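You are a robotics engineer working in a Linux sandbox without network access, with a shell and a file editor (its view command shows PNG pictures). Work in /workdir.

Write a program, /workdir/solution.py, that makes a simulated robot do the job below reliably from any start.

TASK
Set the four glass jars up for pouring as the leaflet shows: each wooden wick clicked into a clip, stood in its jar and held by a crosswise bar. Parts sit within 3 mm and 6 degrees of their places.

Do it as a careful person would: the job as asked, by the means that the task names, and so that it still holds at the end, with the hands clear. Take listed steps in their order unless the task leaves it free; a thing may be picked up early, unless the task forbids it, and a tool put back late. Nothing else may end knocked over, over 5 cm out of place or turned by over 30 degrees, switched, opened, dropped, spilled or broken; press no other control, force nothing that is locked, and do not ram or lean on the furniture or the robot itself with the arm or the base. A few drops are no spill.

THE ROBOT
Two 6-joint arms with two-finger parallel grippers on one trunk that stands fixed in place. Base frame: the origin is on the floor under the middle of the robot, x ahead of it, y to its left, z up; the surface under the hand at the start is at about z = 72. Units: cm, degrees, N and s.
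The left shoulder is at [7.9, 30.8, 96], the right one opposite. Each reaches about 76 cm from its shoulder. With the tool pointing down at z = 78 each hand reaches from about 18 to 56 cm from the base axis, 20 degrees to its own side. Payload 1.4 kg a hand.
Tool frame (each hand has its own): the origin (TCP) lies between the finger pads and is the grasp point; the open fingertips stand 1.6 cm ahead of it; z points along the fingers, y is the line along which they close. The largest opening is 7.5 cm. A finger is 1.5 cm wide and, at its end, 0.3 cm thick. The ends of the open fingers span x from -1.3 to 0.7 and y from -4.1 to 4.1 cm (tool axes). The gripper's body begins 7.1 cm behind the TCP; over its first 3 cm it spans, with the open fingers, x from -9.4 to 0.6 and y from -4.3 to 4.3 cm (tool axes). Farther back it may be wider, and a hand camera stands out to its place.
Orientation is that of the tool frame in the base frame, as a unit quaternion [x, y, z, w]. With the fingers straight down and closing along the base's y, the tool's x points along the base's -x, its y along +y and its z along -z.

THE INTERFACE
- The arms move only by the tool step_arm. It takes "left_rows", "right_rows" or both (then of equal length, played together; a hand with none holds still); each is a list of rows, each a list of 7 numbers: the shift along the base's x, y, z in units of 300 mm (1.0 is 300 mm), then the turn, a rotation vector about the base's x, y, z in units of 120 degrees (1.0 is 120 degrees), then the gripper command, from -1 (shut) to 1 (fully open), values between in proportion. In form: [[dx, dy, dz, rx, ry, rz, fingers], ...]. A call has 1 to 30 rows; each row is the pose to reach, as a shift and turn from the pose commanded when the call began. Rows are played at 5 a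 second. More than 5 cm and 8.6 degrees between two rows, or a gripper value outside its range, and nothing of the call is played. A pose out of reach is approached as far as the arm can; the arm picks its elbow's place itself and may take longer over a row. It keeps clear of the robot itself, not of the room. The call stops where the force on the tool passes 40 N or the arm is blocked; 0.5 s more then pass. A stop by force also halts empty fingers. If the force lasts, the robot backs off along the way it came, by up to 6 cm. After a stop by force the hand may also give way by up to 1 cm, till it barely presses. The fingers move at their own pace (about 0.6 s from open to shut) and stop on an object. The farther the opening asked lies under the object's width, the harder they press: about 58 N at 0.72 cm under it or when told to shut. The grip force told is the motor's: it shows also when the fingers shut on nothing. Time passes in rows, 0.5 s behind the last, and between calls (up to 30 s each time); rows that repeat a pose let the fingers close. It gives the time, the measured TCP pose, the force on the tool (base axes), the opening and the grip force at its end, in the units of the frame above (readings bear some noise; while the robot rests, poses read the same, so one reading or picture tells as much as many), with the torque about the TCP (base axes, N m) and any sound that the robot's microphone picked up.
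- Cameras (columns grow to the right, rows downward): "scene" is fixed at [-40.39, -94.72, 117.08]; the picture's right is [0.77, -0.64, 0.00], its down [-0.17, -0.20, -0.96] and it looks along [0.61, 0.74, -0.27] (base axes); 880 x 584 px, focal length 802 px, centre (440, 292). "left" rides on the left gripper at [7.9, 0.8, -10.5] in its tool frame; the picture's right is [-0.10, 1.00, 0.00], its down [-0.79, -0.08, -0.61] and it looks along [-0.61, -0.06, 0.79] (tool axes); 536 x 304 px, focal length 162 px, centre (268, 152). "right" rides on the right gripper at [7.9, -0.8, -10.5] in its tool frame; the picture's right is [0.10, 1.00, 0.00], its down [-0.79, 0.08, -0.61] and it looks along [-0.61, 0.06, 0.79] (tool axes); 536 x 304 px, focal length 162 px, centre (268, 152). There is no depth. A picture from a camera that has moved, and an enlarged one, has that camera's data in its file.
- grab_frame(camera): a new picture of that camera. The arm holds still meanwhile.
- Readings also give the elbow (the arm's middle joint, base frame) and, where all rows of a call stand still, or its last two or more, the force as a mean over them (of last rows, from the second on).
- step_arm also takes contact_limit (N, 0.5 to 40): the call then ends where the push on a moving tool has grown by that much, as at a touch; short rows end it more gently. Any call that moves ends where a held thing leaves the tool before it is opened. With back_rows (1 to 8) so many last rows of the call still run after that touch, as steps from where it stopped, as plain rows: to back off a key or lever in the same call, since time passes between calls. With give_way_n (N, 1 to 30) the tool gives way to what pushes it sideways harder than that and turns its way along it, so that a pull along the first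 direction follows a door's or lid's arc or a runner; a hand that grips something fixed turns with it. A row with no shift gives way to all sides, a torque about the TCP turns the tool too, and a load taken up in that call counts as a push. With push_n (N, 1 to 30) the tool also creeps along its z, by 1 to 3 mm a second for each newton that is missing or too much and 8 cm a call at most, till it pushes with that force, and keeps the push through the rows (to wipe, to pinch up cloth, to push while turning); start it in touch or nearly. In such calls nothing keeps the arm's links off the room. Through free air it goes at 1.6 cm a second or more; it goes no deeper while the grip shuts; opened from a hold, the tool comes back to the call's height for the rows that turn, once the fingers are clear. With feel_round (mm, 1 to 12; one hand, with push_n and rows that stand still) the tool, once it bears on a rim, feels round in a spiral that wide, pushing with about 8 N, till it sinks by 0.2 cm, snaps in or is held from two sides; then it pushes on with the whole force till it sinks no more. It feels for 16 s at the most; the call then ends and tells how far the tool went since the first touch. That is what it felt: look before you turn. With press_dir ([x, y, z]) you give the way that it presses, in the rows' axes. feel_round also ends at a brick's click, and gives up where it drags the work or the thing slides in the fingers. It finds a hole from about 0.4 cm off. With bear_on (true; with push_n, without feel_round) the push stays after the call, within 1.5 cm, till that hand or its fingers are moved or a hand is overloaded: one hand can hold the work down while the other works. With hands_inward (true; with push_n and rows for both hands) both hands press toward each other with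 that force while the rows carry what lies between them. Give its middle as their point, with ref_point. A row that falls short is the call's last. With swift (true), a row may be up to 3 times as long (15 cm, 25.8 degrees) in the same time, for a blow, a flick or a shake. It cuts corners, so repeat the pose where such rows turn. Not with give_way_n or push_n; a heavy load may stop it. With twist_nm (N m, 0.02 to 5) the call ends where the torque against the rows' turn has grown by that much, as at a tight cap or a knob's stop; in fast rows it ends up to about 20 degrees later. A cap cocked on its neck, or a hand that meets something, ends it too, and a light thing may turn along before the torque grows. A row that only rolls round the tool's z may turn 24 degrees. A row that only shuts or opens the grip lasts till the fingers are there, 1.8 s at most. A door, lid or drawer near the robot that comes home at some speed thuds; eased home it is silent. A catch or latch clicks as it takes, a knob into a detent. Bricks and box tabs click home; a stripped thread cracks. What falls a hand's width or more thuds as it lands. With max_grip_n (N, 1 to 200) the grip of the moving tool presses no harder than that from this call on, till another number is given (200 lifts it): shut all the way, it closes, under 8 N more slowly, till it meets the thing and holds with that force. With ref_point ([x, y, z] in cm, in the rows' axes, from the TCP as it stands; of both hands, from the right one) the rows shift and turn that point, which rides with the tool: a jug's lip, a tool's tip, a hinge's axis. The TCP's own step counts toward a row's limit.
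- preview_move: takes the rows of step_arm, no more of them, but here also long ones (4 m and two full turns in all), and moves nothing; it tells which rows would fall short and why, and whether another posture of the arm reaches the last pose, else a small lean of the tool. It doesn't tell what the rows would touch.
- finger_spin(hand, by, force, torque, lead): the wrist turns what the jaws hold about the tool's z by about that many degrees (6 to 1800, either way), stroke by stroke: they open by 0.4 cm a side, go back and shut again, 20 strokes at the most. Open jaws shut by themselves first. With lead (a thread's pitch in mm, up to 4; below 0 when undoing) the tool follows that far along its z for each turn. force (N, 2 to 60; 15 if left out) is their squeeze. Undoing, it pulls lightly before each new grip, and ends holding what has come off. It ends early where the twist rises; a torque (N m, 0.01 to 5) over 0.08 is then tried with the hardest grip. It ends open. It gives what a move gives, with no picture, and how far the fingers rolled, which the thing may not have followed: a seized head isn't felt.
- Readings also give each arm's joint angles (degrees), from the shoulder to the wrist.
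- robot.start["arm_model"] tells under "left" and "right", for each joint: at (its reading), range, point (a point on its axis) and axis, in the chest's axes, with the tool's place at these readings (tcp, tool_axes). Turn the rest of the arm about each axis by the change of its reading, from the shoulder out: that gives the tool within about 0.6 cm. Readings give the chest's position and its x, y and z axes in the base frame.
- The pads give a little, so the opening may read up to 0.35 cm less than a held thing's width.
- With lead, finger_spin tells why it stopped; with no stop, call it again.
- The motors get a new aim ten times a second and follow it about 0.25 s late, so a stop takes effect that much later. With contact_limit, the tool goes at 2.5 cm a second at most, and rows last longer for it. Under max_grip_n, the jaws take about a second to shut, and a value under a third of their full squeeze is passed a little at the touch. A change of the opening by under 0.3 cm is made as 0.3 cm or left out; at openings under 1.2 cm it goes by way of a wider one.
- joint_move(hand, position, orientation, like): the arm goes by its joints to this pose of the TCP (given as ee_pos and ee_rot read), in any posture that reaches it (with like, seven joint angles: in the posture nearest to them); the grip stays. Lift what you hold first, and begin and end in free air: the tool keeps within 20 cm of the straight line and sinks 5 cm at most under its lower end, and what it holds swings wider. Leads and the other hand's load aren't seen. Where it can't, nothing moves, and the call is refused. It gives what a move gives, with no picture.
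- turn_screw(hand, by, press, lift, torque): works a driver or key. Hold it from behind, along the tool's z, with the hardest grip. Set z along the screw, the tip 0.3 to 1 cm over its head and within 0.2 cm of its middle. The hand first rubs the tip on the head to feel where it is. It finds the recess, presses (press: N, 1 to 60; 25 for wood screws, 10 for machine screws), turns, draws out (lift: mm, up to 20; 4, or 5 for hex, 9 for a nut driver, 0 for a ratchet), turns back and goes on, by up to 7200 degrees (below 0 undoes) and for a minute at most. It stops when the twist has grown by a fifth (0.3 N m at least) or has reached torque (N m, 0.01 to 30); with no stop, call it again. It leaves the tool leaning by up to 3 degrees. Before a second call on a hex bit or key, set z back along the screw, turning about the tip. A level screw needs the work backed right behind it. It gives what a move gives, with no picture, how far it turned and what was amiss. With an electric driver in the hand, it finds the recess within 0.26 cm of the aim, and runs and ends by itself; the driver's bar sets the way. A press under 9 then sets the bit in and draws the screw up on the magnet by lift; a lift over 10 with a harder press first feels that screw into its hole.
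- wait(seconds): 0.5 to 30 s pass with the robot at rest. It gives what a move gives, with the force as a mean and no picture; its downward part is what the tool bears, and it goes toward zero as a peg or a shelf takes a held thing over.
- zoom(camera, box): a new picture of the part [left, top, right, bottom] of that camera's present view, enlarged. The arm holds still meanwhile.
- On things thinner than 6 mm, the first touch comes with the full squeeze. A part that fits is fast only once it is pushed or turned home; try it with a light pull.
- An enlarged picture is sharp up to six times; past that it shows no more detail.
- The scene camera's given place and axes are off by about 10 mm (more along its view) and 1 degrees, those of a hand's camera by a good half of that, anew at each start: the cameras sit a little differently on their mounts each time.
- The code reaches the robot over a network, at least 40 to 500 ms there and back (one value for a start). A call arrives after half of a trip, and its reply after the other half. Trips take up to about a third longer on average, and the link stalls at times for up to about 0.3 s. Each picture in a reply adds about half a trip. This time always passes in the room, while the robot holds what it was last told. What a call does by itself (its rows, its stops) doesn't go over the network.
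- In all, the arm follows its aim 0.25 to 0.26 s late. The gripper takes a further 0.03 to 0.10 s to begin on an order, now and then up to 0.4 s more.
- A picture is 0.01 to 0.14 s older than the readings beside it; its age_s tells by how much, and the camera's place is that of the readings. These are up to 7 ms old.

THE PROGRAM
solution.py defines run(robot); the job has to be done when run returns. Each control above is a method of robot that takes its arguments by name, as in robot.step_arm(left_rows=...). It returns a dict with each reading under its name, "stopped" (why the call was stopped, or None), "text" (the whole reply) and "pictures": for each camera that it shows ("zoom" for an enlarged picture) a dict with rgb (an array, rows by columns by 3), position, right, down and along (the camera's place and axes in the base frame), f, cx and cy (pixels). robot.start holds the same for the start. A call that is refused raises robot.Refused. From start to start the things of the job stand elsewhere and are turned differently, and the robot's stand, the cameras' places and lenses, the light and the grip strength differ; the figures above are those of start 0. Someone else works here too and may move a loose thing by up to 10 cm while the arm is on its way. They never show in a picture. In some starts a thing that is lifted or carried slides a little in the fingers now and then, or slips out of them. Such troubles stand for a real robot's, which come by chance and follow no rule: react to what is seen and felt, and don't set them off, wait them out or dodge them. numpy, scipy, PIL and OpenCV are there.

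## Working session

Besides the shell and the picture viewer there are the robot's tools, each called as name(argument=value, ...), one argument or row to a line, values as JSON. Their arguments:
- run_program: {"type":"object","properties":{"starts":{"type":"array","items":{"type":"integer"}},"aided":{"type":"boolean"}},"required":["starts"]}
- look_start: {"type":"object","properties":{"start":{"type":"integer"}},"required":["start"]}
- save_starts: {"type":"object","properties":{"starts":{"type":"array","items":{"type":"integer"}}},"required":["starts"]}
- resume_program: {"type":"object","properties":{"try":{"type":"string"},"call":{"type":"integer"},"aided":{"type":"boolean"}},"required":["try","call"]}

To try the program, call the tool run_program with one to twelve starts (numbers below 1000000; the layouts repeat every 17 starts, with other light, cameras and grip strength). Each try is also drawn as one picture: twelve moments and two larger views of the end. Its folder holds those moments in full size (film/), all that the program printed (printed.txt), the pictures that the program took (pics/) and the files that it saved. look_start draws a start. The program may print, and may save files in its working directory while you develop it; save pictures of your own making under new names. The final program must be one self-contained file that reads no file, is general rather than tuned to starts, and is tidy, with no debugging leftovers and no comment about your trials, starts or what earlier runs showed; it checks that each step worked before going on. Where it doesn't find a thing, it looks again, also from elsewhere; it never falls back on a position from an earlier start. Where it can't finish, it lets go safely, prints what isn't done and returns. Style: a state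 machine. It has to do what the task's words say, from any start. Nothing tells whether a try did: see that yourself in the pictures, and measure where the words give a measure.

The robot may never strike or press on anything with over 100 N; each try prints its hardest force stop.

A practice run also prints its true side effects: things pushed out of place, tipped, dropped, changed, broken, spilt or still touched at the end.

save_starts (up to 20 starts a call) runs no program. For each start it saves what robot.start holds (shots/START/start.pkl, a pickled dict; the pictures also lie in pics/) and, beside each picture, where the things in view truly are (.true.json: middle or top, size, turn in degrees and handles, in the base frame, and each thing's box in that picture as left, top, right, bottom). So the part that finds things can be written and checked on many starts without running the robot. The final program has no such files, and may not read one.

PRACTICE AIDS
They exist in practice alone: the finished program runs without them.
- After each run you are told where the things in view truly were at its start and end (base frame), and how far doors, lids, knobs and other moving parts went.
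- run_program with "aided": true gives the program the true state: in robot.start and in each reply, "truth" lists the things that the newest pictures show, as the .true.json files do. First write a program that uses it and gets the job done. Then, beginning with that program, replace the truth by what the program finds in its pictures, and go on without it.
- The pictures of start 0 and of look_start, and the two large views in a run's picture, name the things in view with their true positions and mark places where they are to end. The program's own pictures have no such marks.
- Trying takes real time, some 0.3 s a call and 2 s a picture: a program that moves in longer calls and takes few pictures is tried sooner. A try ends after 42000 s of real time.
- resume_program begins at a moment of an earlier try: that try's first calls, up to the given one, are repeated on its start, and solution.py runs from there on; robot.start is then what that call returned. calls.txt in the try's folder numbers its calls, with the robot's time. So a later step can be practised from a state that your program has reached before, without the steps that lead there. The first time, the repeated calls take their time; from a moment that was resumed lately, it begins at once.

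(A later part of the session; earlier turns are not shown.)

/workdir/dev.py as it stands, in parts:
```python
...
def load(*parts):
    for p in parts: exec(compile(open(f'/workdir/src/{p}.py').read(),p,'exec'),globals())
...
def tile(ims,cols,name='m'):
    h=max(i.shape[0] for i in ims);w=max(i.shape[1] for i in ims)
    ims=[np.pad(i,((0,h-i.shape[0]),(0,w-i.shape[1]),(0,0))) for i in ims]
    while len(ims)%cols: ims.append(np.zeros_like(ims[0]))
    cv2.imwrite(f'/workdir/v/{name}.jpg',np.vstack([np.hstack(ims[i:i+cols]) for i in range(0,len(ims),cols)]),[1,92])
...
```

```bash
cd /workdir && cat src/job.py
```

```text
class Worker:
    """The moves and looks of which the steps are made, by the hand and for the thing that are now at work."""

    def __init__(self, robot):
        self.left, self.right = self.hands = Hand(robot, "left"), Hand(robot, "right")
        self.scene = Scene()
        self.sight, self.planner = Sight(self.scene), Planner(self.scene, self.hands)
        self.hand, self.thing, self.grasp = self.left, None, None
        self.origin = None  # the pose of the tool at which its load can be put back
        self.clue = None    # a point near which something has gone missing
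        self.drift = None   # how far the wick strays sideways on its way into a clip

    def park(self, hand):
        side = np.sign(hand.shoulder[1])
        place = pose(tool_axes(30 * side), (27, 42 * side, TABLE + 26))
        if apart(hand.place, place) > 5:
            self.cross(hand, place, None)

    def travel(self, goal, opening=None):
        """Go to a pose once the other hand is out of the way."""
        self.park(self.right if self.hand is self.left else self.left)
        self.cross(self.hand, goal, opening)

    def cross(self, hand, goal, opening):
        """Go to a pose over whatever stands between, with room for the arm to sag on its way."""
        start, points = hand.place, hand_points(max(hand.width, opening or 0))
        if hand.load:
            points = np.vstack([points, apply(hand.held, hull_points(hand.load.kind))])
        for height in min(start[2, 3], goal[2, 3]) + np.arange(0, 24, 1.5):
            ways = [hand.reachable(raised(end, max(height - end[2, 3], 0))) for end in (start, goal)]
            step = gap(*ways)
            shares = np.linspace(0, 1, 4 + int(apart(*ways) / 1.5 + np.linalg.norm(step[3:]) / 0.15))[1:-1]
            cloud = np.vstack([apply(moved(ways[0], step * share), points) for share in shares])
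            if self.scene.clearance(np.vstack([cloud, cloud - 1.4 * Z])) > 1 and cloud[:, 2].min() > TABLE + 3:
                break
        note('travel', hand.side, pz(goal @ pose(DOWN)), 'height', height, 'q', np.degrees(hand.solve(goal)[0]).round())  #D
        goals = [way for way, end in zip(ways, (start, goal)) if way[2, 3] > end[2, 3] + 0.3]
        hand.go(*goals, goal, speed=14 if hand.load else 24, opening=opening)

    def overlook(self, centre, distance=34.0, hands=None):
        """Bring a camera over a point: that of the hand with a load, or else the handiest."""
        options = []
        for hand in [self.hand] if self.hand.load else hands or self.hands:
            for yaw in (0, hand.bearing(pose(None, centre))):
                for lean in (0, 10, 20, 30):
                    axes = tool_axes(yaw, lean)
                    place = pose(axes, centre - axes @ (distance * unit((-0.25, 0, 1)) + hand.mount[:3, 3]))
                    options.append((hand.strain(place) + lean / 15 + abs(yaw) / 60, hand, place))
        cost, hand, place = min(options, key=lambda option: option[0])
        if math.isinf(cost):
            raise Trouble("no hand can look there")
        self.hand = hand
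        self.travel(place, None if hand.load else Arm.FULL)

    def anchor(self, base, half=0.0):
        if not self.sight.anchor(self.hand, base, half):
            raise Astray(base)

    def see(self, thing, half=0.4):
        if not self.sight.find(self.hand, thing, half):
            self.scene.things.remove(thing)
            self.scene.voids.append(thing.middle)
            self.lose(thing)
            raise Trouble(f"a {thing.kind.name} is not where it was")

    def lose(self, thing):
        thing.pocket, thing.done, self.clue = None, False, np.r_[thing.middle[:2], TABLE]
        self.scene.lost.append(thing)

    def see_load(self):
        if not (self.hand.gripping and self.sight.see_load(self.hand)):
            raise Trouble(f"the {self.thing.kind.name} is not seen in the hand")

    def foot(self):
        return self.hand.held[:3, 3]

    def steer(self, point, target, within, measure, landing=False, rounds=4):
        """Look and trim in turn, till a point of the tool is over the target."""
        for attempt in range(rounds + 1):
            measure()
            error = np.linalg.norm(self.hand.miss(point(), target(), landing))
            note('steer', error, self.hand.miss(point(), target(), landing))  #D
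            if error < (within * (1 + 0.2 * attempt) if attempt < rounds else 2 * within + 0.25):
                return
            if attempt < rounds:
                self.hand.trim(point(), target(), 0.8 * within, landing)
        raise Trouble(f"the {self.hand.side} hand does not come to its place")

    def settle(self, seat, within, measure):
        """Land the load on its seat, and again till it stands close enough. False if it does not go down."""
        hand, drift = self.hand, np.zeros(3)
        for attempt in range(5):
            self.steer(self.foot, lambda: seat[:3, 3] - drift, 0.7 * within, measure, True, 2)
            expected = hand.miss(self.foot(), seat[:3, 3], True)
            hand.land(self.foot(), seat[2, 3])
            measure()
            self.see_load()
            note('landed', deg(gap(seat, hand.carried)), hand.force)  #D
            if hand.carried[2, 3] > seat[2, 3] + 0.5:
                return False
            if attempt:
                drift[:2] = 0.7 * (gap(seat, hand.carried)[:2] - expected)
            hand.ground(seat[2, 3])
            note('grounded', gap(seat, hand.carried)[:2])  #D
            if apart(seat, hand.carried) < within * (1 + 0.15 * attempt) or attempt == 4:
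                return True
            hand.go(hand.bringing(raised(seat, 0.45)), speed=3, free=False)

    def plug(self, seat, measure):
        """Lower the jar into its pocket, which guides it once its base is in. False if it does not go down."""
        hand = self.hand
        self.steer(self.foot, lambda: apply(seat, (JAR.entry - 0.1) * Z), 0.07, measure, True)
        hand.land(self.foot(), seat[2, 3] + JAR.entry - 0.4, 1.0)
        note('entered', deg(gap(seat, hand.carried)))  #D
        hand.go(hand.bringing(raised(seat, -0.22)), speed=2.5, free=False)
        measure()
        self.see_load()
        note('seated', deg(gap(seat, hand.carried)), hand.force)  #D
        return hand.carried[2, 3] < seat[2, 3] + 0.4

    def cap(self, seat, measure):
        """Lower the bar till its feet are past the rim, from where it slides home. False if it does not go down."""
        hand = self.hand
        self.steer(self.foot, lambda: apply(seat, 0.4 * Z), 0.12, measure, True)
        for force in (0.2, 1.0, 2.0):
            hand.land(self.foot(), seat[2, 3] + 0.4, force)
            note('entered', deg(gap(seat, hand.carried)))  #D
            measure()
            note('seated', deg(gap(seat, hand.carried)), hand.force)  #D
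            if hand.carried[2, 3] < seat[2, 3] + Bar.SLAB - 0.05:
                return True
        return False

    def take(self):
        """Shut the fingers on the thing, which then lies square between them."""
        hand, thing = self.hand, self.thing
        note('grasp error', deg(gap(thing.place @ self.grasp.tool, hand.place)))  #D
        hand.grasp, hand.held = self.grasp, inverse(hand.place) @ thing.place
        hand.grip(0, 6, max_grip_n=thing.kind.force)
        if not hand.gripping:
            raise Trouble(f"the fingers did not shut on the {thing.kind.name}")
        hand.held, hand.load, thing.pocket, self.origin = hand.squared(), thing, None, hand.place
        self.scene.things.remove(thing)

    def let_go(self):
        hand, thing, grasp = self.hand, self.thing, self.hand.grasp
        hand.relax()
        hand.grip(min(grasp.opening, max(grasp.width + 1.2, 2.4)), 5)
        thing.place, hand.load = hand.carried, None
        self.scene.things.append(thing)
        if grasp.makeshift:
            hand.go(hand.place @ shift(0, 0, -3), speed=5, free=False)
        hand.go(raised(hand.place, thing.kind.hover), speed=7)

    def over_clip(self, clip, height):
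        """The pose of the tool that holds the wick upright over a clip's plate."""
        return self.hand.bringing(raised(upright(*clip.place[:3, 3], heading(clip.place)), Clip.BASE + height))

    def thread(self, clip, attempt):
        """Lower the wick into a clip's slit. True if it rests there close enough to the middle."""
        hand = self.hand

        def offset():
            return apply(inverse(clip.place), hand.carried[:3, 3])

        def along_slit():
            across, aim = clip.place[:2, 1], apply(clip.place, 0.35 * Z)
            return aim + np.r_[across * (across @ hand.miss(self.foot(), aim, True)), 0]

        self.steer(self.foot, lambda: clip.place[:3, 3], 0.12, lambda: self.see(clip))
        hand.go(pose(None, -self.drift) @ self.over_clip(clip, 0.85), speed=3, free=False)
        self.see(clip, 1.0)
        note('funnel', offset())  #D
        if abs(offset()[1]) > 0.2:
            self.drift += 0.6 * offset()[1] * clip.place[:3, 1]
            return False
        self.steer(self.foot, along_slit, 0.09, lambda: self.see(clip, 1.0), True, 1)
        hand.land(self.foot(), clip.place[2, 3] + Clip.REST)
        self.see(clip, 1.0)
        note('slit', offset())  #D
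        if offset()[2] > 0.6:
            return False
        hand.ground(clip.place[2, 3] + Clip.REST)
        along = self.sight.wick_in(clip)
        note('slit grounded', offset(), 'seen', along)  #D
        if along is not None:
            hand.correct(clip.place[:3, 0] * (along - offset()[0]))
        within = 0.02 * attempt - 0.05 if along is None else 0.01 * attempt + 0.075
        return abs(offset()[0]) < within and abs(offset()[1]) < 0.15

    def press(self):
        """Push the held wick down ever harder, till it snaps or the wrist gives way."""
        hand, q = self.hand, self.hand.q
        for force in (8, 12, 16, 20, 24, 28):
            hand.bear(q, self.foot(), [force - 2, force, force])
            if "snap" in hand.heard or np.abs(hand.q - q)[3:].max() > math.radians(2):
                break
        note('pressed', force, hand.heard, hand.force, np.degrees(hand.q - q))  #D
        hand.bear(q, self.foot(), [0.6 * force, 0.3 * force, 0])
        hand.relax()

    def recast(self, kind):
        """The held wick has gained a clip, or has left it behind."""
        hand, scene, foot = self.hand, self.scene, self.hand.carried
        if kind is WICK:
            scene.enter(CLIP, upright(*foot[:2, 3], scene.floor(CLIP, foot[:3, 3]), heading(foot)))
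        else:
            scene.things = [thing for thing in scene.things if thing.kind is not CLIP or apart(thing.place, foot) > 1.2]
        self.thing.kind, self.thing.tried = kind, []
        grasp = min(kind.grasps, key=lambda grasp: np.linalg.norm(gap(grasp.tool, hand.grasp.tool)))
        hand.grasp, hand.held = grasp, hand.held @ shift(0, 0, Clip.BASE if kind is WICK else -Clip.BASE)

    def check(self, thing):
        """See whether a thing at a pocket stands as it should, and note that."""
        seat = self.scene.seat(thing.kind, thing.pocket)
        seen = self.sight.find(self.hand, thing, 0.6, 0.38)
        askew = 0 if thing.kind is JAR else wrap(heading(thing.place) - heading(seat), 180)
        level = abs(thing.place[2, 3] - seat[2, 3]) < 0.45 and tilt(thing.place) < 4
        thing.done = seen and level and apart(seat, thing.place) < 0.22 and abs(askew) < 4
        note('RESULT', thing.kind.name, thing.pocket, gap(seat, thing.place)[:3], tilt(thing.place), askew, thing.done)  #D
        return thing.done

    def amiss(self, things, place):
        """Those things at a pocket that fail the check from two points beside a pose, where a wick's face shows."""
        along = self.scene.jig.place[:3, 0]
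        along = along * np.sign(along @ (self.hand.shoulder - place[:3, 3]))
        for distance in (5.5, 8):
            if things:
                self.travel(pose(None, distance * along + 1.5 * Z) @ place)
                self.anchor(self.scene.jig, 2.5)
                things = [thing for thing in things if not self.check(thing)]
        if things and not self.check(self.scene.at_pocket(JAR, things[0].pocket)):
            for thing in self.scene.inserts(things[0].pocket):
                thing.done = False
        return things


class Job(Worker):
    """The state machine. Each state is a method that gives the next state."""
    STEPS = [(JAR, pocket) for pocket in (3, 2, 1, 0)]
    STEPS += [(kind, pocket) for kind in (STALK, BAR) for pocket in range(4)]
    PATIENCE = 16   # so many rounds are given to one step

    def __init__(self, robot):
        super().__init__(robot)
        self.troubles = Trouble, robot.Refused, np.linalg.LinAlgError
        self.kind, self.pocket = self.STEPS[0]
        self.target, self.trouble, self.reviewed = None, None, False
        self.rounds, self.searches = Counter(), Counter()
        self.posts = {}     # for each pocket, the hand that last worked there and its pose over the jig

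    def run(self):
        state = self.explore
        while state:
            note('==', state.__name__, DBG.clock)  #D
            try:
                state = state()
            except self.troubles as trouble:
                note('TROUBLE', str(trouble))  #D
                print(trouble)
                self.trouble, state = trouble, self.recover

    @property
    def step(self):
        return self.kind, self.pocket

    def explore(self):
        """Calibrate the cameras; find the jig with the left one and the mat with the right one."""
        scene, places = self.scene, []
        for hand, y, kind, guess in ((self.left, 30, JIG, upright(45, 18, TABLE, -90)),
                                     (self.right, -17, KIT, upright(50, -15, TABLE, 0))):
            calibrated, place = False, None
            for ahead, aside in ((0, 0), (5, -7), (-4, 6), (7, 5), (-4, -8)):
                hand.go(pose(tool_axes(), (33 + ahead, y + aside, TABLE + 28)), speed=24, opening=Arm.FULL)
                calibrated = calibrated or hand.calibrate()
                place = self.sight.discover(hand, kind, guess, (18, 22)) if calibrated else None
                if place is not None:
                    break
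            else:
                print(f"the {kind.name} is not found")
                return self.finish
            places.append(place)
        post = self.left.told[:3, 3]
        scene.jig, scene.kit = Thing(JIG, places[0]), Thing(KIT, places[1])
        scene.things += [Thing(WICK, place) for place in scene.homes(WICK)]
        centre = apply(scene.kit.place, Kit.MIDDLE)
        self.overlook(centre, hands=[self.right])
        self.anchor(scene.kit, 3)
        note('before', pz(scene.jig.place), pz(scene.kit.place))  #D
        self.sight.tie(self.right, self.left, post)
        note('after', pz(scene.jig.place), pz(scene.kit.place))  #D
        self.sight.scan(self.right, centre, (BAR, CLIP))
        return self.choose

    def choose(self):
        """Take the leaflet's next step that is not done yet, and the easiest thing for it."""
        scene = self.scene
        hopeless = [pocket for (_, pocket), rounds in self.rounds.items() if rounds > self.PATIENCE]
        todo = [step for step in self.STEPS if not scene.seated(*step) and step[1] not in hopeless]
        if not todo:
            return self.finish if self.reviewed else self.review
        self.kind, self.pocket = todo[0]
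        self.rounds[self.step] += 1
        if self.kind is JAR and not self.searches[self.step]:
            return self.search
        wrong = [thing for thing in scene.things if thing.pocket == self.pocket and not thing.done]
        wanted = [scene.loose(self.kind)]
        if self.kind is STALK and scene.loose(WICK):
            wanted += [scene.loose(WICK), scene.loose(CLIP)]
        for things in [[max(wrong, key=lambda thing: thing.kind.seat)]] if wrong else wanted:
            cost, hand, self.thing, self.grasp = self.planner.fetching(things, self.pocket)
            if hand:
                self.hand = hand
                note('chosen', self.pocket, hand.side, self.thing.kind.name, cost, pz(self.thing.place), 'lean', tilt(self.grasp.tool @ pose(DOWN)))  #D
                return self.pull if scene.racked(self.thing) else self.fetch
        return self.search

    def search(self):
        """Look for things near a clue, or else where such things lie, each time from elsewhere."""
        scene, count = self.scene, self.searches[self.step]
        self.searches[self.step] += 1
        mat, jig = apply(scene.kit.place, Kit.MIDDLE), scene.jig.place[:3, 3] - 4 * X
        tray = apply(scene.jig.place, (-8, 0, 0)) + 22 * Y
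        centres = [tray, tray, jig] if self.kind is JAR else [mat, (mat + jig) / 2, jig]
        centre = centres[count % 3] if self.clue is None else self.clue
        centre, self.clue = centre + turn(Z, 140 * count) @ X * min(count, 4), None
        self.overlook(centre, 36 - 3 * (count % 4))
        self.anchor(scene.bases(centre)[0], 3)
        loads = [self.hand.load.kind] if self.hand.load else []
        for kind in (JAR,) if self.kind is JAR else (STALK, WICK, BAR):
            self.sight.visit_homes(self.hand, centre, kind)
        held = {STALK, WICK, CLIP} if STALK in loads else {STALK, WICK} if WICK in loads else set(loads)
        missing = [kind for kind in (STALK, BAR, CLIP) if scene.missing(kind) > (kind in held)]
        self.sight.scan(self.hand, centre, [JAR] if self.kind is JAR else missing or [BAR, CLIP])
        return self.resume

    def resume(self):
        if self.clue is not None:
            return self.search
        return self.deliver if self.hand.load else self.choose

    def fetch(self):
        """Take a thing that stands free."""
        hand, thing, kind, scene = self.hand, self.thing, self.thing.kind, self.scene
        planned = thing.place
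        self.travel(thing.hover(self.grasp), self.grasp.opening)
        on_tray = kind is JAR and scene.toward_tray(thing.middle) > 0 and scene.beside_jig(thing.middle) > 3
        if not on_tray:
            self.sight.orient(hand, thing.middle, 2.5)
        self.see(thing, 2.5)
        if on_tray and tilt(thing.place) < 5:
            thing.place = hand.level(thing.place, TABLE + TRAY)
            scene.stands.append(thing.place)
        if np.linalg.norm(gap(planned, thing.place) / np.repeat([2.2, 0.35], 3)) > 1:
            self.clue = np.r_[thing.middle[:2], TABLE]
            return self.resume
        if np.linalg.norm(gap(hand.place, thing.hover(self.grasp)) / np.repeat([0.4, 0.04], 3)) > 1:
            hand.go(thing.hover(self.grasp), speed=10)
            self.see(thing, 0.8)
        goal = thing.place @ self.grasp.tool
        hand.go(goal)
        if hand.place[2, 3] > goal[2, 3] + 0.35:
            hand.land(np.zeros(3), goal[2, 3], 0)
        self.steer(lambda: Z / 2, lambda: apply(thing.place @ self.grasp.tool, Z / 2), 0.15 if kind is STALK else 0.2,
                   lambda: self.see(thing))
        self.take()
        hand.go(raised(hand.place, kind.lift), speed=5)
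        return self.deliver

    def pull(self):
        """Draw a wick out of the rack, square to its slot."""
        hand, wick, kit = self.hand, self.thing, self.scene.kit
        goal, point = wick.place @ self.grasp.tool, apply(inverse(self.grasp.tool), 2 * Z)
        self.travel(raised(goal, WICK.hover), self.grasp.opening)
        self.anchor(kit, 2.5)
        hand.go(raised(goal, WICK.hover - 0.6), speed=8)
        self.anchor(kit)
        hand.go(goal)
        self.anchor(kit)
        if np.linalg.norm(gap(hand.place, goal)[3:]) > math.radians(1.0):
            hand.go(goal)
        self.steer(lambda: point, lambda: apply(wick.place, 2 * Z), 0.1, lambda: self.anchor(kit))
        self.take()
        gripped = hand.q
        hand.go(raised(hand.place, 4.5), speed=4, free=False)
        if not self.sight.anchor(hand, kit) or hand.carried[2, 3] < wick.place[2, 3] + 2.8:
            hand.follow(np.linspace(hand.q, gripped, 9)[1:], free=False)
            hand.grip(self.grasp.opening)
            hand.load = None
            self.scene.things.append(wick)
            raise Trouble("the wick did not come out of the rack")
        self.origin = shift(-3.5, 0, 0) @ self.origin
        return self.deliver

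    def deliver(self):
        """See what is held and send it on: a wick to a clip, the rest to the pocket or to a spot for the other hand."""
        hand, thing, planner = self.hand, self.thing, self.planner
        if thing.kind in (WICK, STALK):
            self.sight.see_load(hand)
            kind = STALK if self.sight.clip_on(hand) > (0.42 if thing.kind is STALK else 0.6) else WICK
            if kind is not thing.kind:
                self.recast(kind)
        self.see_load()
        patient = self.rounds[self.step] <= self.PATIENCE
        if thing.kind is WICK:
            return self.click if patient else self.put_back
        if thing.kind is JAR and np.linalg.norm(gap(hand.grasp.tool, hand.hold.tool) / np.repeat([1.8, 0.3], 3)) > 1:
            return self.put_back
        direct, self.target = math.inf, None
        ready = thing.kind is self.kind and (thing.kind is not BAR or self.scene.seated(STALK, self.pocket))
        if patient and ready and len(thing.tried) % 3 < 2:
            direct, self.target = planner.seating(hand, thing, hand.hold, self.pocket)
        note('seating', direct)  #D
        if direct < Planner.RELAY + 0.5:
            return self.install
        relay, spot = planner.relaying(hand, thing, hand.hold, self.pocket)
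        note('relaying', relay)  #D
        if direct < relay + Planner.RELAY:
            return self.install
        if spot is None:
            thing.tried.append(self.grasp)
            return self.put_back
        self.target = spot
        return self.set_down

    def click(self):
        """Push the wick into a clip till it snaps."""
        hand, scene = self.hand, self.scene
        cost, place, clip = self.planner.clicking(hand, self.thing, hand.hold, scene.ready_clips() or scene.loose(CLIP))
        if math.isinf(cost):
            self.rounds[self.step] += 1
            return self.search
        clip.place = place
        self.origin = self.over_clip(clip, 0)
        self.travel(self.over_clip(clip, 3.4))
        self.sight.orient(hand, clip.middle, 2.5)
        self.see(clip, 2.5)
        if tilt(clip.place) > 10:
            raise Trouble("the clip does not lie flat")
        self.sight.see_tip(hand)
        self.see_load()
        hand.heard, self.drift, presses = "", np.zeros(3), 0
        for attempt in range(7):
            hand.go(self.over_clip(clip, 1.9), speed=5)
            if "snap" in hand.heard or presses == 2:
                break
            if self.thread(clip, attempt):
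                presses += 1
                self.press()
        if "snap" not in hand.heard:
            clip.tried.append(hand.grasp)
            raise Trouble("the wick did not click")
        self.recast(STALK)
        hand.go(self.over_clip(clip, 3), speed=5)
        return self.deliver

    def over_target(self, height):
        """The pose of the tool that holds the load so high over where it is to go."""
        return self.hand.bringing(raised(self.target, height))

    def set_down(self):
        """Stand the load on a free spot, by touch if no bearing can be taken there. A spot that fails is shunned."""
        hand, thing, grasp, scene, point = self.hand, self.thing, self.hand.grasp, self.scene, self.target[:3, 3]
        scene.blocked.append(self.target)
        self.travel(self.over_target(thing.kind.lift))
        sure = self.sight.orient(hand, point, 2.5)
        if not sure:
            self.travel(self.over_target(12))
            self.sight.orient(hand, point, 2.5)
            self.travel(self.over_target(thing.kind.lift))
        self.see_load()
        hand.go(self.over_target(0.5 if sure else 0.9))
        if grasp.makeshift or not sure:
            hand.land(self.foot(), point[2] - 0.3)
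        elif not self.settle(self.target, 0.7, lambda: self.sight.orient(hand, point)):
            raise Trouble(f"the {thing.kind.name} does not come down on the table")
        self.let_go()
        if grasp.makeshift:
            thing.place = thing.place @ inverse(grasp.release) @ grasp.rest
        else:
            self.see(thing, 1.2)
        scene.blocked.pop()
        thing.tried = []
        return self.choose

    def install(self):
        """Put the load in its place at the pocket."""
        hand, thing, kind, jig, seat = self.hand, self.thing, self.thing.kind, self.scene.jig, self.target
        over, stalk = self.over_target, self.scene.at_pocket(STALK, self.pocket)

        def measure():
            self.anchor(jig)

        if kind is BAR and self.amiss([stalk], over(kind.approach)):
            raise Trouble("the wick does not stand ready for its bar")
        self.travel(over(kind.approach))
        self.anchor(jig, 2.5)
        self.see_load()
        hand.go(over(kind.entry + 0.6))
        if kind is JAR:
            down = self.plug(seat, measure)
        elif kind is STALK:
            self.steer(self.foot, lambda: seat[:3, 3], 0.4, measure)
            hand.go(over(0.6))
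            down = self.settle(seat, 0.11, measure)
        else:
            self.steer(self.foot, lambda: apply(stalk.place, Stalk.HEIGHT * Z), 0.13, measure)
            hand.go(over(0.7), speed=3, free=False)
            down = self.cap(seat, measure)
        if not down:
            raise Trouble(f"the {kind.name} does not go down to its place")
        thing.pocket = self.pocket
        self.let_go()
        return self.inspect

    def inspect(self):
        """See that the thing sits at its place, and that a bar holds its wick."""
        hand, thing, scene = self.hand, self.thing, self.scene
        if thing.kind is JAR:
            self.anchor(scene.jig)
            amiss = not self.check(thing)
        else:
            self.posts[self.pocket] = hand, inverse(scene.jig.place) @ hand.place
            amiss = self.amiss(scene.inserts(self.pocket), hand.place)
        if amiss:
            thing.done = False
            raise Trouble(f"the {thing.kind.name} does not sit right")
        return self.choose

    def review(self):
        """Look the whole work over once more; what is amiss is done again."""
        scene = self.scene
        self.reviewed = True
        for pocket, (self.hand, post) in sorted(self.posts.items()):
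            if scene.seated(BAR, pocket) and self.amiss(scene.inserts(pocket), scene.jig.place @ post):
                scene.at_pocket(BAR, pocket).done = self.reviewed = False
        return self.choose

    def recover(self):
        """After trouble: see what the hand still holds, and get it clear."""
        hand, trouble = self.hand, self.trouble
        self.rounds[self.step] += 1
        if self.rounds[self.step] > self.PATIENCE + 8 or self.scene.jig is None:
            return self.finish
        if self.thing:
            self.thing.tried.append(self.grasp)
        hand.relax()
        if hand.load and not isinstance(trouble, Slip):
            hand.go(raised(hand.place, np.clip(TABLE + 13 - hand.carried[2, 3], 0.5, 4)), speed=4, free=False)
            seen = hand.gripping and self.sight.see_load(hand)
            if seen and self.rounds[self.step] <= self.PATIENCE + 4:
                return self.relocate if isinstance(trouble, Astray) else self.resume
            if seen or hand.gripping and hand.grasp.width > 0.6:
                return self.put_back
        if hand.load:
            hand.load.place = hand.carried
            self.lose(hand.load)
            hand.load = None
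        hand.grip(min(max(hand.opening, hand.width + 1.2, 2.4), Arm.FULL))
        hand.go(raised(hand.place, max(TABLE + 15 - hand.place[2, 3], 1)), speed=7)
        return self.relocate if isinstance(trouble, Astray) else self.resume

    def relocate(self):
        """Look for the jig or the mat from farther off; it may have been moved."""
        base, count = self.trouble.base, self.rounds[self.step]
        centre = apply(base.place, Kit.MIDDLE if base.kind is KIT else (0, 0, 0))
        self.overlook(centre + turn(Z, 140 * count) @ X * 4)
        self.hand.offset = np.zeros(3)
        if not self.sight.anchor(self.hand, base, 3):
            place = self.sight.discover(self.hand, base.kind, base.place, (12, 12))
            if place is None:
                raise Astray(base)
            self.scene.move_base(base, place)
        return self.resume

    def put_back(self):
        """Lower the load where it came from, however it now sits in the fingers, and let go."""
        hand, kind = self.hand, self.thing.kind
        corners = apply(self.origin @ hand.held, kind.shape.corners)
        floor = max(self.scene.floor(kind, corners.mean(0)), TABLE + TRAY * (kind is JAR))
        goal = raised(self.origin, floor - corners[:, 2].min())
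        self.travel(raised(goal, kind.lift))
        hand.go(raised(goal, 0.4), speed=4, free=False)
        hand.land(np.zeros(3), goal[2, 3] - 0.2)
        self.let_go()
        self.thing.pocket = self.scene.pocket_at(self.thing.middle)
        return self.choose

    def finish(self):
        """Set down what is still held, get the hands clear and tell what is not done."""
        if self.hand.load:
            with suppress(*self.troubles):
                self.origin = self.hand.place
                self.put_back()
        for hand in self.hands if self.scene.jig else ():
            with suppress(*self.troubles):
                self.park(hand)
        undone = [f"{kind.name} at pocket {pocket + 1}"
                  for kind, pocket in self.STEPS if not self.scene.seated(kind, pocket)]
        print("not done: " + ", ".join(undone) if undone else "all four jars are set up")


def run(robot):
    robot = Spy(robot)  #D
    Job(robot).run()
```

```bash
cd /workdir && grep -h calibrate runs/03[5-8]_*/dbg.txt | head -100; ls runs/038_start95 runs/038_start95/pics | head -50; cat runs/038_start95/pics/000_left.json; cat runs/038_start96/pics/000_left.json; cat dev.py
```

```text
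[0 c4] calibrate left 0.8 [-0.04  0.09 -0.19 -0.26  0.32 -0.1 ]
[1 c9] calibrate right 0.77 [-0.2   0.   -0.48  0.5   0.27  0.02]
[0 c4] calibrate left 0.81 [-0.38  0.03  0.44 -0.04 -0.04 -0.6 ]
[1 c9] calibrate right 0.83 [ 0.4   0.17 -0.39 -0.11  0.14  0.28]
[0 c4] calibrate left 0.78 [ 0.37  0.3  -0.15 -0.81 -0.34 -0.03]
[1 c9] calibrate right 0.75 [-0.54 -0.17  0.81 -0.14 -0.19  0.39]
[0 c4] calibrate left 0.79 [-0.09 -0.17 -0.23 -0.26  0.25 -0.45]
[1 c9] calibrate right 0.81 [ 0.79 -0.2  -0.35  0.04 -0.06  0.14]
[0 c4] calibrate left 0.79 [-0.72  0.85  0.3  -0.92 -0.12 -0.01]
[1 c9] calibrate right 0.73 [ 1.23  0.39 -0.72  0.33 -0.22  0.12]
[0 c4] calibrate left 0.79 [ 0.14  0.25  0.01  0.15 -0.35 -0.6 ]
[1 c9] calibrate right 0.8 [-0.43  0.49  1.16 -0.03 -0.21  0.31]
[0 c4] calibrate left 0.79 [ 0.16 -0.09 -0.34  0.14  0.24 -0.67]
[1 c9] calibrate right 0.8 [ 1.56  0.4  -1.5  -0.33  0.31  0.07]
[0 c4] calibrate left 0.79 [-0.35 -0.24  0.61 -0.03 -0.37 -0.57]
[1 c9] calibrate right 0.77 [ 0.65  0.25 -0.38  0.3  -0.58  0.45]
[0 c4] calibrate left 0.83 [ 0.1   0.17  0.35 -0.25 -0.63 -0.09]
[1 c9] calibrate right 0.77 [0.12 0.34 0.32 0.43 0.47 0.31]
[0 c4] calibrate left 0.75 [ 0.06 -0.41 -0.58  0.18 -0.17 -0.57]
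[1 c9] calibrate right 0.8 [-0.5  -0.63  0.69 -0.22 -0.    0.57]
[0 c4] calibrate left 0.74 [ 0.49 -0.35 -0.17  0.17 -0.11 -0.42]
[1 c9] calibrate right 0.74 [-0.1   0.42 -0.97 -0.41  0.56  0.38]
[0 c4] calibrate left 0.79 [-0.33 -0.47 -0.02 -0.85 -0.06  0.04]
[1 c9] calibrate right 0.75 [-0.13 -0.42 -0.57 -0.3   0.2   0.34]
[0 c4] calibrate left 0.74 [-0.74 -0.42  0.99 -0.71  0.31 -0.4 ]
[1 c9] calibrate right 0.82 [-0.03  0.63 -0.18 -0.24 -0.54  0.1 ]
[0 c4] calibrate left 0.78 [-0.55 -0.37  0.54  0.23 -0.26 -0.5 ]
[1 c9] calibrate right 0.79 [ 0.21  0.05  0.24  0.36 -0.22 -0.02]
[0 c4] calibrate left 0.8 [-0.9  -0.02  0.64 -0.49 -0.22  0.01]
[1 c9] calibrate right 0.77 [-0.01  0.59  0.42 -0.56 -0.53  0.2 ]
[0 c4] calibrate left 0.8 [-1.04 -0.3   0.68 -0.08 -0.29 -0.98]
[1 c9] calibrate right 0.77 [ 0.07  0.36  0.76 -0.1  -0.2   0.37]
[0 c4] calibrate left 0.8 [-0.47 -0.23  0.16  0.3   0.56 -0.19]
[1 c9] calibrate right 0.76 [ 0.04  0.47  0.84 -0.   -0.12  0.18]
[0 c4] calibrate left 0.83 [-0.72 -0.57  0.78 -0.19  0.15 -0.45]
[1 c9] calibrate right 0.75 [ 0.24  0.38 -0.49  0.11  0.4   0.25]
[0 c4] calibrate left 0.75 [-0.08 -0.19  0.22 -0.5   0.94 -0.62]
[1 c9] calibrate right 0.77 [ 0.29 -0.35  0.17  0.28 -0.65  0.06]
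[0 c4] calibrate left 0.78 [-0.95 -0.23  2.02 -0.14  0.34 -0.62]
[1 c9] calibrate right 0.78 [-0.18  0.3  -0.92  0.38  0.47  0.3 ]
[0 c4] calibrate left 0.75 [-0.09 -0.19  0.22 -0.5   0.95 -0.62]
[1 c9] calibrate right 0.76 [ 0.29 -0.34  0.17  0.29 -0.66  0.08]
[0 c4] calibrate left 0.76 [ 0.84  0.06  0.02 -0.02  0.2  -0.37]
[1 c9] calibrate right 0.77 [-0.43  0.48 -0.83 -0.34  0.15  0.32]
[0 c4] calibrate left 0.77 [-0.74 -0.32  0.71 -0.03 -0.06 -0.37]
[1 c9] calibrate right 0.74 [-0.81  0.04  0.47  0.07  0.29  0.22]
[0 c4] calibrate left 0.79 [-0.01 -0.3  -0.81 -0.01  0.39 -0.42]
[1 c9] calibrate right 0.79 [-0.6   0.45 -0.16  0.65  0.28  0.07]
[0 c4] calibrate left 0.73 [-0.19 -0.14  0.01 -0.71  0.26 -0.37]
[1 c9] calibrate right 0.8 [ 0.05 -0.57  1.01  0.27 -0.35 -0.02]
[0 c4] calibrate left 0.79 [-0.22 -0.7  -0.37 -0.41  0.34 -0.57]
[1 c9] calibrate right 0.76 [ 0.98 -0.11 -1.3  -0.12 -0.23  0.18]
[0 c4] calibrate left 0.83 [ 0.28 -0.16 -0.3  -0.77  0.26 -0.32]
[1 c9] calibrate right 0.8 [ 0.67 -0.11 -0.08 -0.24 -0.11  0.3 ]
[0 c4] calibrate left 0.77 [ 0.36  0.02 -0.67 -0.45 -0.13 -0.43]
[1 c9] calibrate right 0.8 [ 0.44  0.19 -1.14 -0.02  0.08  0.34]
[0 c4] calibrate left 0.77 [ 0.25  0.43 -0.51 -0.01 -0.58 -0.21]
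[1 c9] calibrate right 0.76 [ 0.35  0.27  0.26  0.6  -0.03 -0.07]
[0 c4] calibrate left 0.79 [-0.43 -0.11  0.21 -0.12  0.31 -0.26]
[1 c9] calibrate right 0.78 [ 0.94 -0.52 -1.29  0.04 -0.27  0.06]
[0 c4] calibrate left 0.81 [-0.9   0.48  0.26 -0.28 -0.66 -0.42]
[1 c9] calibrate right 0.79 [-0.29  0.27  0.48 -0.23 -0.42  0.21]
[0 c4] calibrate left 0.81 [ 1.16  0.47 -0.75  0.4   0.45 -0.43]
[1 c9] calibrate right 0.74 [-0.88  0.34  1.14  0.01  0.19  0.22]
[0 c4] calibrate left 0.81 [ 0.26 -0.13 -0.63  0.27 -0.17 -0.49]
[1 c9] calibrate right 0.76 [-0.03  0.09 -0.04  0.38 -0.09  0.3 ]
[0 c4] calibrate left 0.79 [ 0.32  0.11 -0.35 -0.24  0.25 -0.28]
[1 c9] calibrate right 0.76 [ 0.04  0.06  0.36 -0.27  0.    0.46]
[0 c4] calibrate left 0.78 [ 0.05 -0.15 -0.35  0.24 -0.38 -0.56]
[1 c9] calibrate right 0.8 [ 0.79 -0.52 -0.66  0.07 -0.02  0.23]
[0 c4] calibrate left 0.81 [-0.14  0.12 -0.4   0.49 -0.17 -0.51]
[1 c9] calibrate right 0.74 [ 0.04  0.22 -0.71  0.12 -0.33 -0.01]
[0 c4] calibrate left 0.34 [-0.48 -0.91  0.78  0.92  0.45 -0.45]
[0 c8] calibrate left 0.4 [-0.15 -0.78  0.33  0.8   0.08 -0.63]
[0 c12] calibrate left 0.36 [ 0.2  -0.51 -0.35  0.74  0.42 -0.53]
[0 c16] calibrate left 0.37 [ 0.14 -0.51 -0.31  0.72  0.55 -0.38]
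[0 c20] calibrate left 0.38 [ 0.93  0.45 -0.06  0.11  0.29 -0.73]
[0 c4] calibrate left 0.81 [ 0.66  0.53 -0.28  0.16 -0.14 -0.01]
[1 c9] calibrate right 0.82 [ 0.42 -0.38 -0.66  0.41  0.51  0.31]
[0 c4] calibrate left 0.82 [ 0.09  0.34 -0.4  -0.39 -0.29 -0.19]
[1 c9] calibrate right 0.74 [ 0.04  0.18 -0.67 -0.29  0.02  0.01]
[0 c4] calibrate left 0.78 [-0.79 -0.02 -0.49 -0.32  0.07 -0.6 ]
[1 c9] calibrate right 0.8 [-0.1  -0.18  0.27  0.1   0.22  0.33]
runs/038_start95:
calls.txt
dbg.txt
film
film.png
pics
printed.txt
solution.py

runs/038_start95/pics:
000_left.json
000_left.png
000_right.json
000_right.png
000_scene.json
000_scene.png
002_zoom.json
002_zoom.png
003_zoom.json
003_zoom.png
004_zoom.json
004_zoom.png
006_zoom.json
006_zoom.png
007_zoom.json
007_zoom.png
009_zoom.json
009_zoom.png
011_zoom.json
011_zoom.png
012_zoom.json
012_zoom.png
013_zoom.json
013_zoom.png
016_zoom.json
016_zoom.png
017_zoom.json
017_zoom.png
018_zoom.json
018_zoom.png
020_zoom.json
020_zoom.png
021_zoom.json
021_zoom.png
022_zoom.json
022_zoom.png
{"position": [30.65, 42.2, 105.04], "right": [0.0841, 0.9964, 0.0137], "down": [0.7813, -0.0745, 0.6198], "along": [0.6186, -0.0415, -0.7847], "f": 162.5, "cx": 268.0, "cy": 152.0, "age_s": 0.12}{"position": [28.07, 48.14, 104.96], "right": [0.0808, 0.9967, 0.0091], "down": [0.7783, -0.0688, 0.6242], "along": [0.6228, -0.0434, -0.7812], "f": 162.5, "cx": 268.0, "cy": 152.0, "age_s": 0.05}import pickle,json,glob,os,sys
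def load(*parts):
    for p in parts: exec(compile(open(f'/workdir/src/{p}.py').read(),p,'exec'),globals())
load('geo','arm','view','shape')
np.set_printoptions(precision=2,suppress=True,linewidth=200)
def pic(path):
    p=json.load(open(path+'.json')); p['rgb']=cv2.imread(path+'.png')[:,:,::-1].copy(); return p
def draw(view,shape,place,im=None,k=2,col=(0,255,0)):
    if im is None: im=cv2.resize(view.rgb[:,:,::-1],None,fx=k,fy=k,interpolation=cv2.INTER_CUBIC)
    _,px,_=traces(view,shape,place)
    for u in px: cv2.circle(im,tuple(int(round(x*16)) for x in (u+.5)*k-.5),14,col,-1,cv2.LINE_AA,4)
    return im
def tile(ims,cols,name='m'):
    h=max(i.shape[0] for i in ims);w=max(i.shape[1] for i in ims)
    ims=[np.pad(i,((0,h-i.shape[0]),(0,w-i.shape[1]),(0,0))) for i in ims]
    while len(ims)%cols: ims.append(np.zeros_like(ims[0]))
    cv2.imwrite(f'/workdir/v/{name}.jpg',np.vstack([np.hstack(ims[i:i+cols]) for i in range(0,len(ims),cols)]),[1,92])
def deg(g): return np.r_[g[:3],np.degrees(g[3:])]
def shapefit(make,p0,items,spread=(2,2,2,5,5,5),rounds=5,reach=3,sp=None):
    """items: list of [views,place]; joint fit of shape parameters and places"""
    from scipy.optimize import least_squares
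    p=np.array(p0,float)
    for it in range(rounds):
        sh=make(p); obs=[]
        for i,(views,pl) in enumerate(items):
            pl=items[i][1]=track(views,sh,pl,spread,(reach,2)).place
            for v in views:
                pts,px,n=traces(v,sh,pl)
                idx=np.array([np.abs(sh.points-q).sum(1).argmin() for q in pts])
                off,st=edges_near(v,px,n,reach,0.8)
                w=(st/(st+.03))**2*np.exp(-.5*(off/(reach*.5))**2); b=w.argmax(1); a=np.arange(len(b))
                obs.append((i,v,idx,px+n*off[a,b][:,None],n,np.sqrt(w[a,b])))
        def res(x):
            s=make(x[:len(p)]).points
            if len(s)!=len(sh.points): raise Exception('count')
            return np.concatenate([np.sum((v.project(apply(moved(items[i][1],x[len(p)+6*i:][:6]),s[idx]))-u)*n,1)*w for i,v,idx,u,n,w in obs]+[(x[:len(p)]-p0)*(sp if sp is not None else 3)]+[x[len(p):]*.5])
        o=least_squares(res,np.r_[p,np.zeros(6*len(items))],loss='soft_l1',f_scale=.4,max_nfev=8)
        p=o.x[:len(p)]
        for i in range(len(items)): items[i][1]=moved(items[i][1],o.x[len(p)+6*i:][:6])
    print('rms',np.std(o.fun).round(2),'p',np.round(p,3).tolist())
    return p
load('models','hand','scene','sight')
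def note(*a): pass
def show(*a,**k): pass
def unpack(d):
    v=View(dict(rgb=d['rgb'],right=X,down=Y,along=Z,position=(0,0,0),f=d['f'],cx=d['centre'][0]+.5,cy=d['centre'][1]+.5)); v.eye=d['eye'].copy(); v.hidden=d['hidden'].copy(); return v
def bgr(v,mask=True,k=1):
    im=v.rgb[:,:,::-1].copy()
    if mask: cv2.drawContours(im,cv2.findContours(v.hidden,cv2.RETR_LIST,cv2.CHAIN_APPROX_NONE)[0],-1,(255,0,255),1)
    return im if k==1 else cv2.resize(im,None,fx=k,fy=k,interpolation=cv2.INTER_CUBIC)
class Lazy(dict):
        s.path=path
        with open(path,'rb') as f:
            while True:
                at=f.tell()
                try: n=pickle.load(f)[0]
                except EOFError: break
                dict.__setitem__(s,n,at)
    def __getitem__(s,n):
        with open(s.path,'rb') as f:
            f.seek(dict.__getitem__(s,n)); n,name,d,items=pickle.load(f)
        d['rgb']=cv2.imdecode(d['rgb'],1); d['hidden']=cv2.imdecode(d['hidden'],0); return unpack(d),name,items
def views(run): return Lazy(sorted(glob.glob(f"/workdir/runs/{run}*"))[0]+'/views.pkl')
```

```bash
cd /workdir && cat runs/038_start95/calls.txt | head; cat > an_cal.py <<'EOF'
from dev import *
import time
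ims=[]
for run in ('038_start95','038_start96'):
    for n in ('000_left','002_zoom'):
        ims.append(cv2.imread(f'runs/{run}/pics/{n}.png'))
        print(run,n,json.load(open(f'runs/{run}/pics/{n}.json')),ims[-1].shape)
tile([cv2.resize(i,(804,456)) for i in ims],2)
EOF
python an_cal.py
```

```text
1 2.0 s step_arm
2 2.2 s zoom
3 2.4 s zoom
4 2.7 s zoom
5 4.8 s step_arm
6 5.0 s zoom
7 5.2 s zoom
8 5.5 s zoom
9 8.0 s step_arm
10 8.1 s zoom
038_start95 000_left {'position': [30.65, 42.2, 105.04], 'right': [0.0841, 0.9964, 0.0137], 'down': [0.7813, -0.0745, 0.6198], 'along': [0.6186, -0.0415, -0.7847], 'f': 162.5, 'cx': 268.0, 'cy': 152.0, 'age_s': 0.12} (304, 536, 3)
038_start95 002_zoom {'position': [25.02, 30.92, 110.55], 'right': [0.1068, 0.9943, 0.0024], 'down': [0.7742, -0.0847, 0.6272], 'along': [0.6238, -0.0651, -0.7789], 'f': 338.7, 'cx': 260.5, 'cy': 109.5, 'age_s': 0.11} (304, 536, 3)
038_start96 000_left {'position': [28.07, 48.14, 104.96], 'right': [0.0808, 0.9967, 0.0091], 'down': [0.7783, -0.0688, 0.6242], 'along': [0.6228, -0.0434, -0.7812], 'f': 162.5, 'cx': 268.0, 'cy': 152.0, 'age_s': 0.05} (304, 536, 3)
038_start96 002_zoom {'position': [25.14, 30.74, 110.55], 'right': [0.1108, 0.9938, -0.0021], 'down': [0.7797, -0.0856, 0.6204], 'along': [0.6164, -0.0704, -0.7843], 'f': 338.2, 'cx': 263.1, 'cy': 109.3, 'age_s': 0.027} (304, 536, 3)
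```

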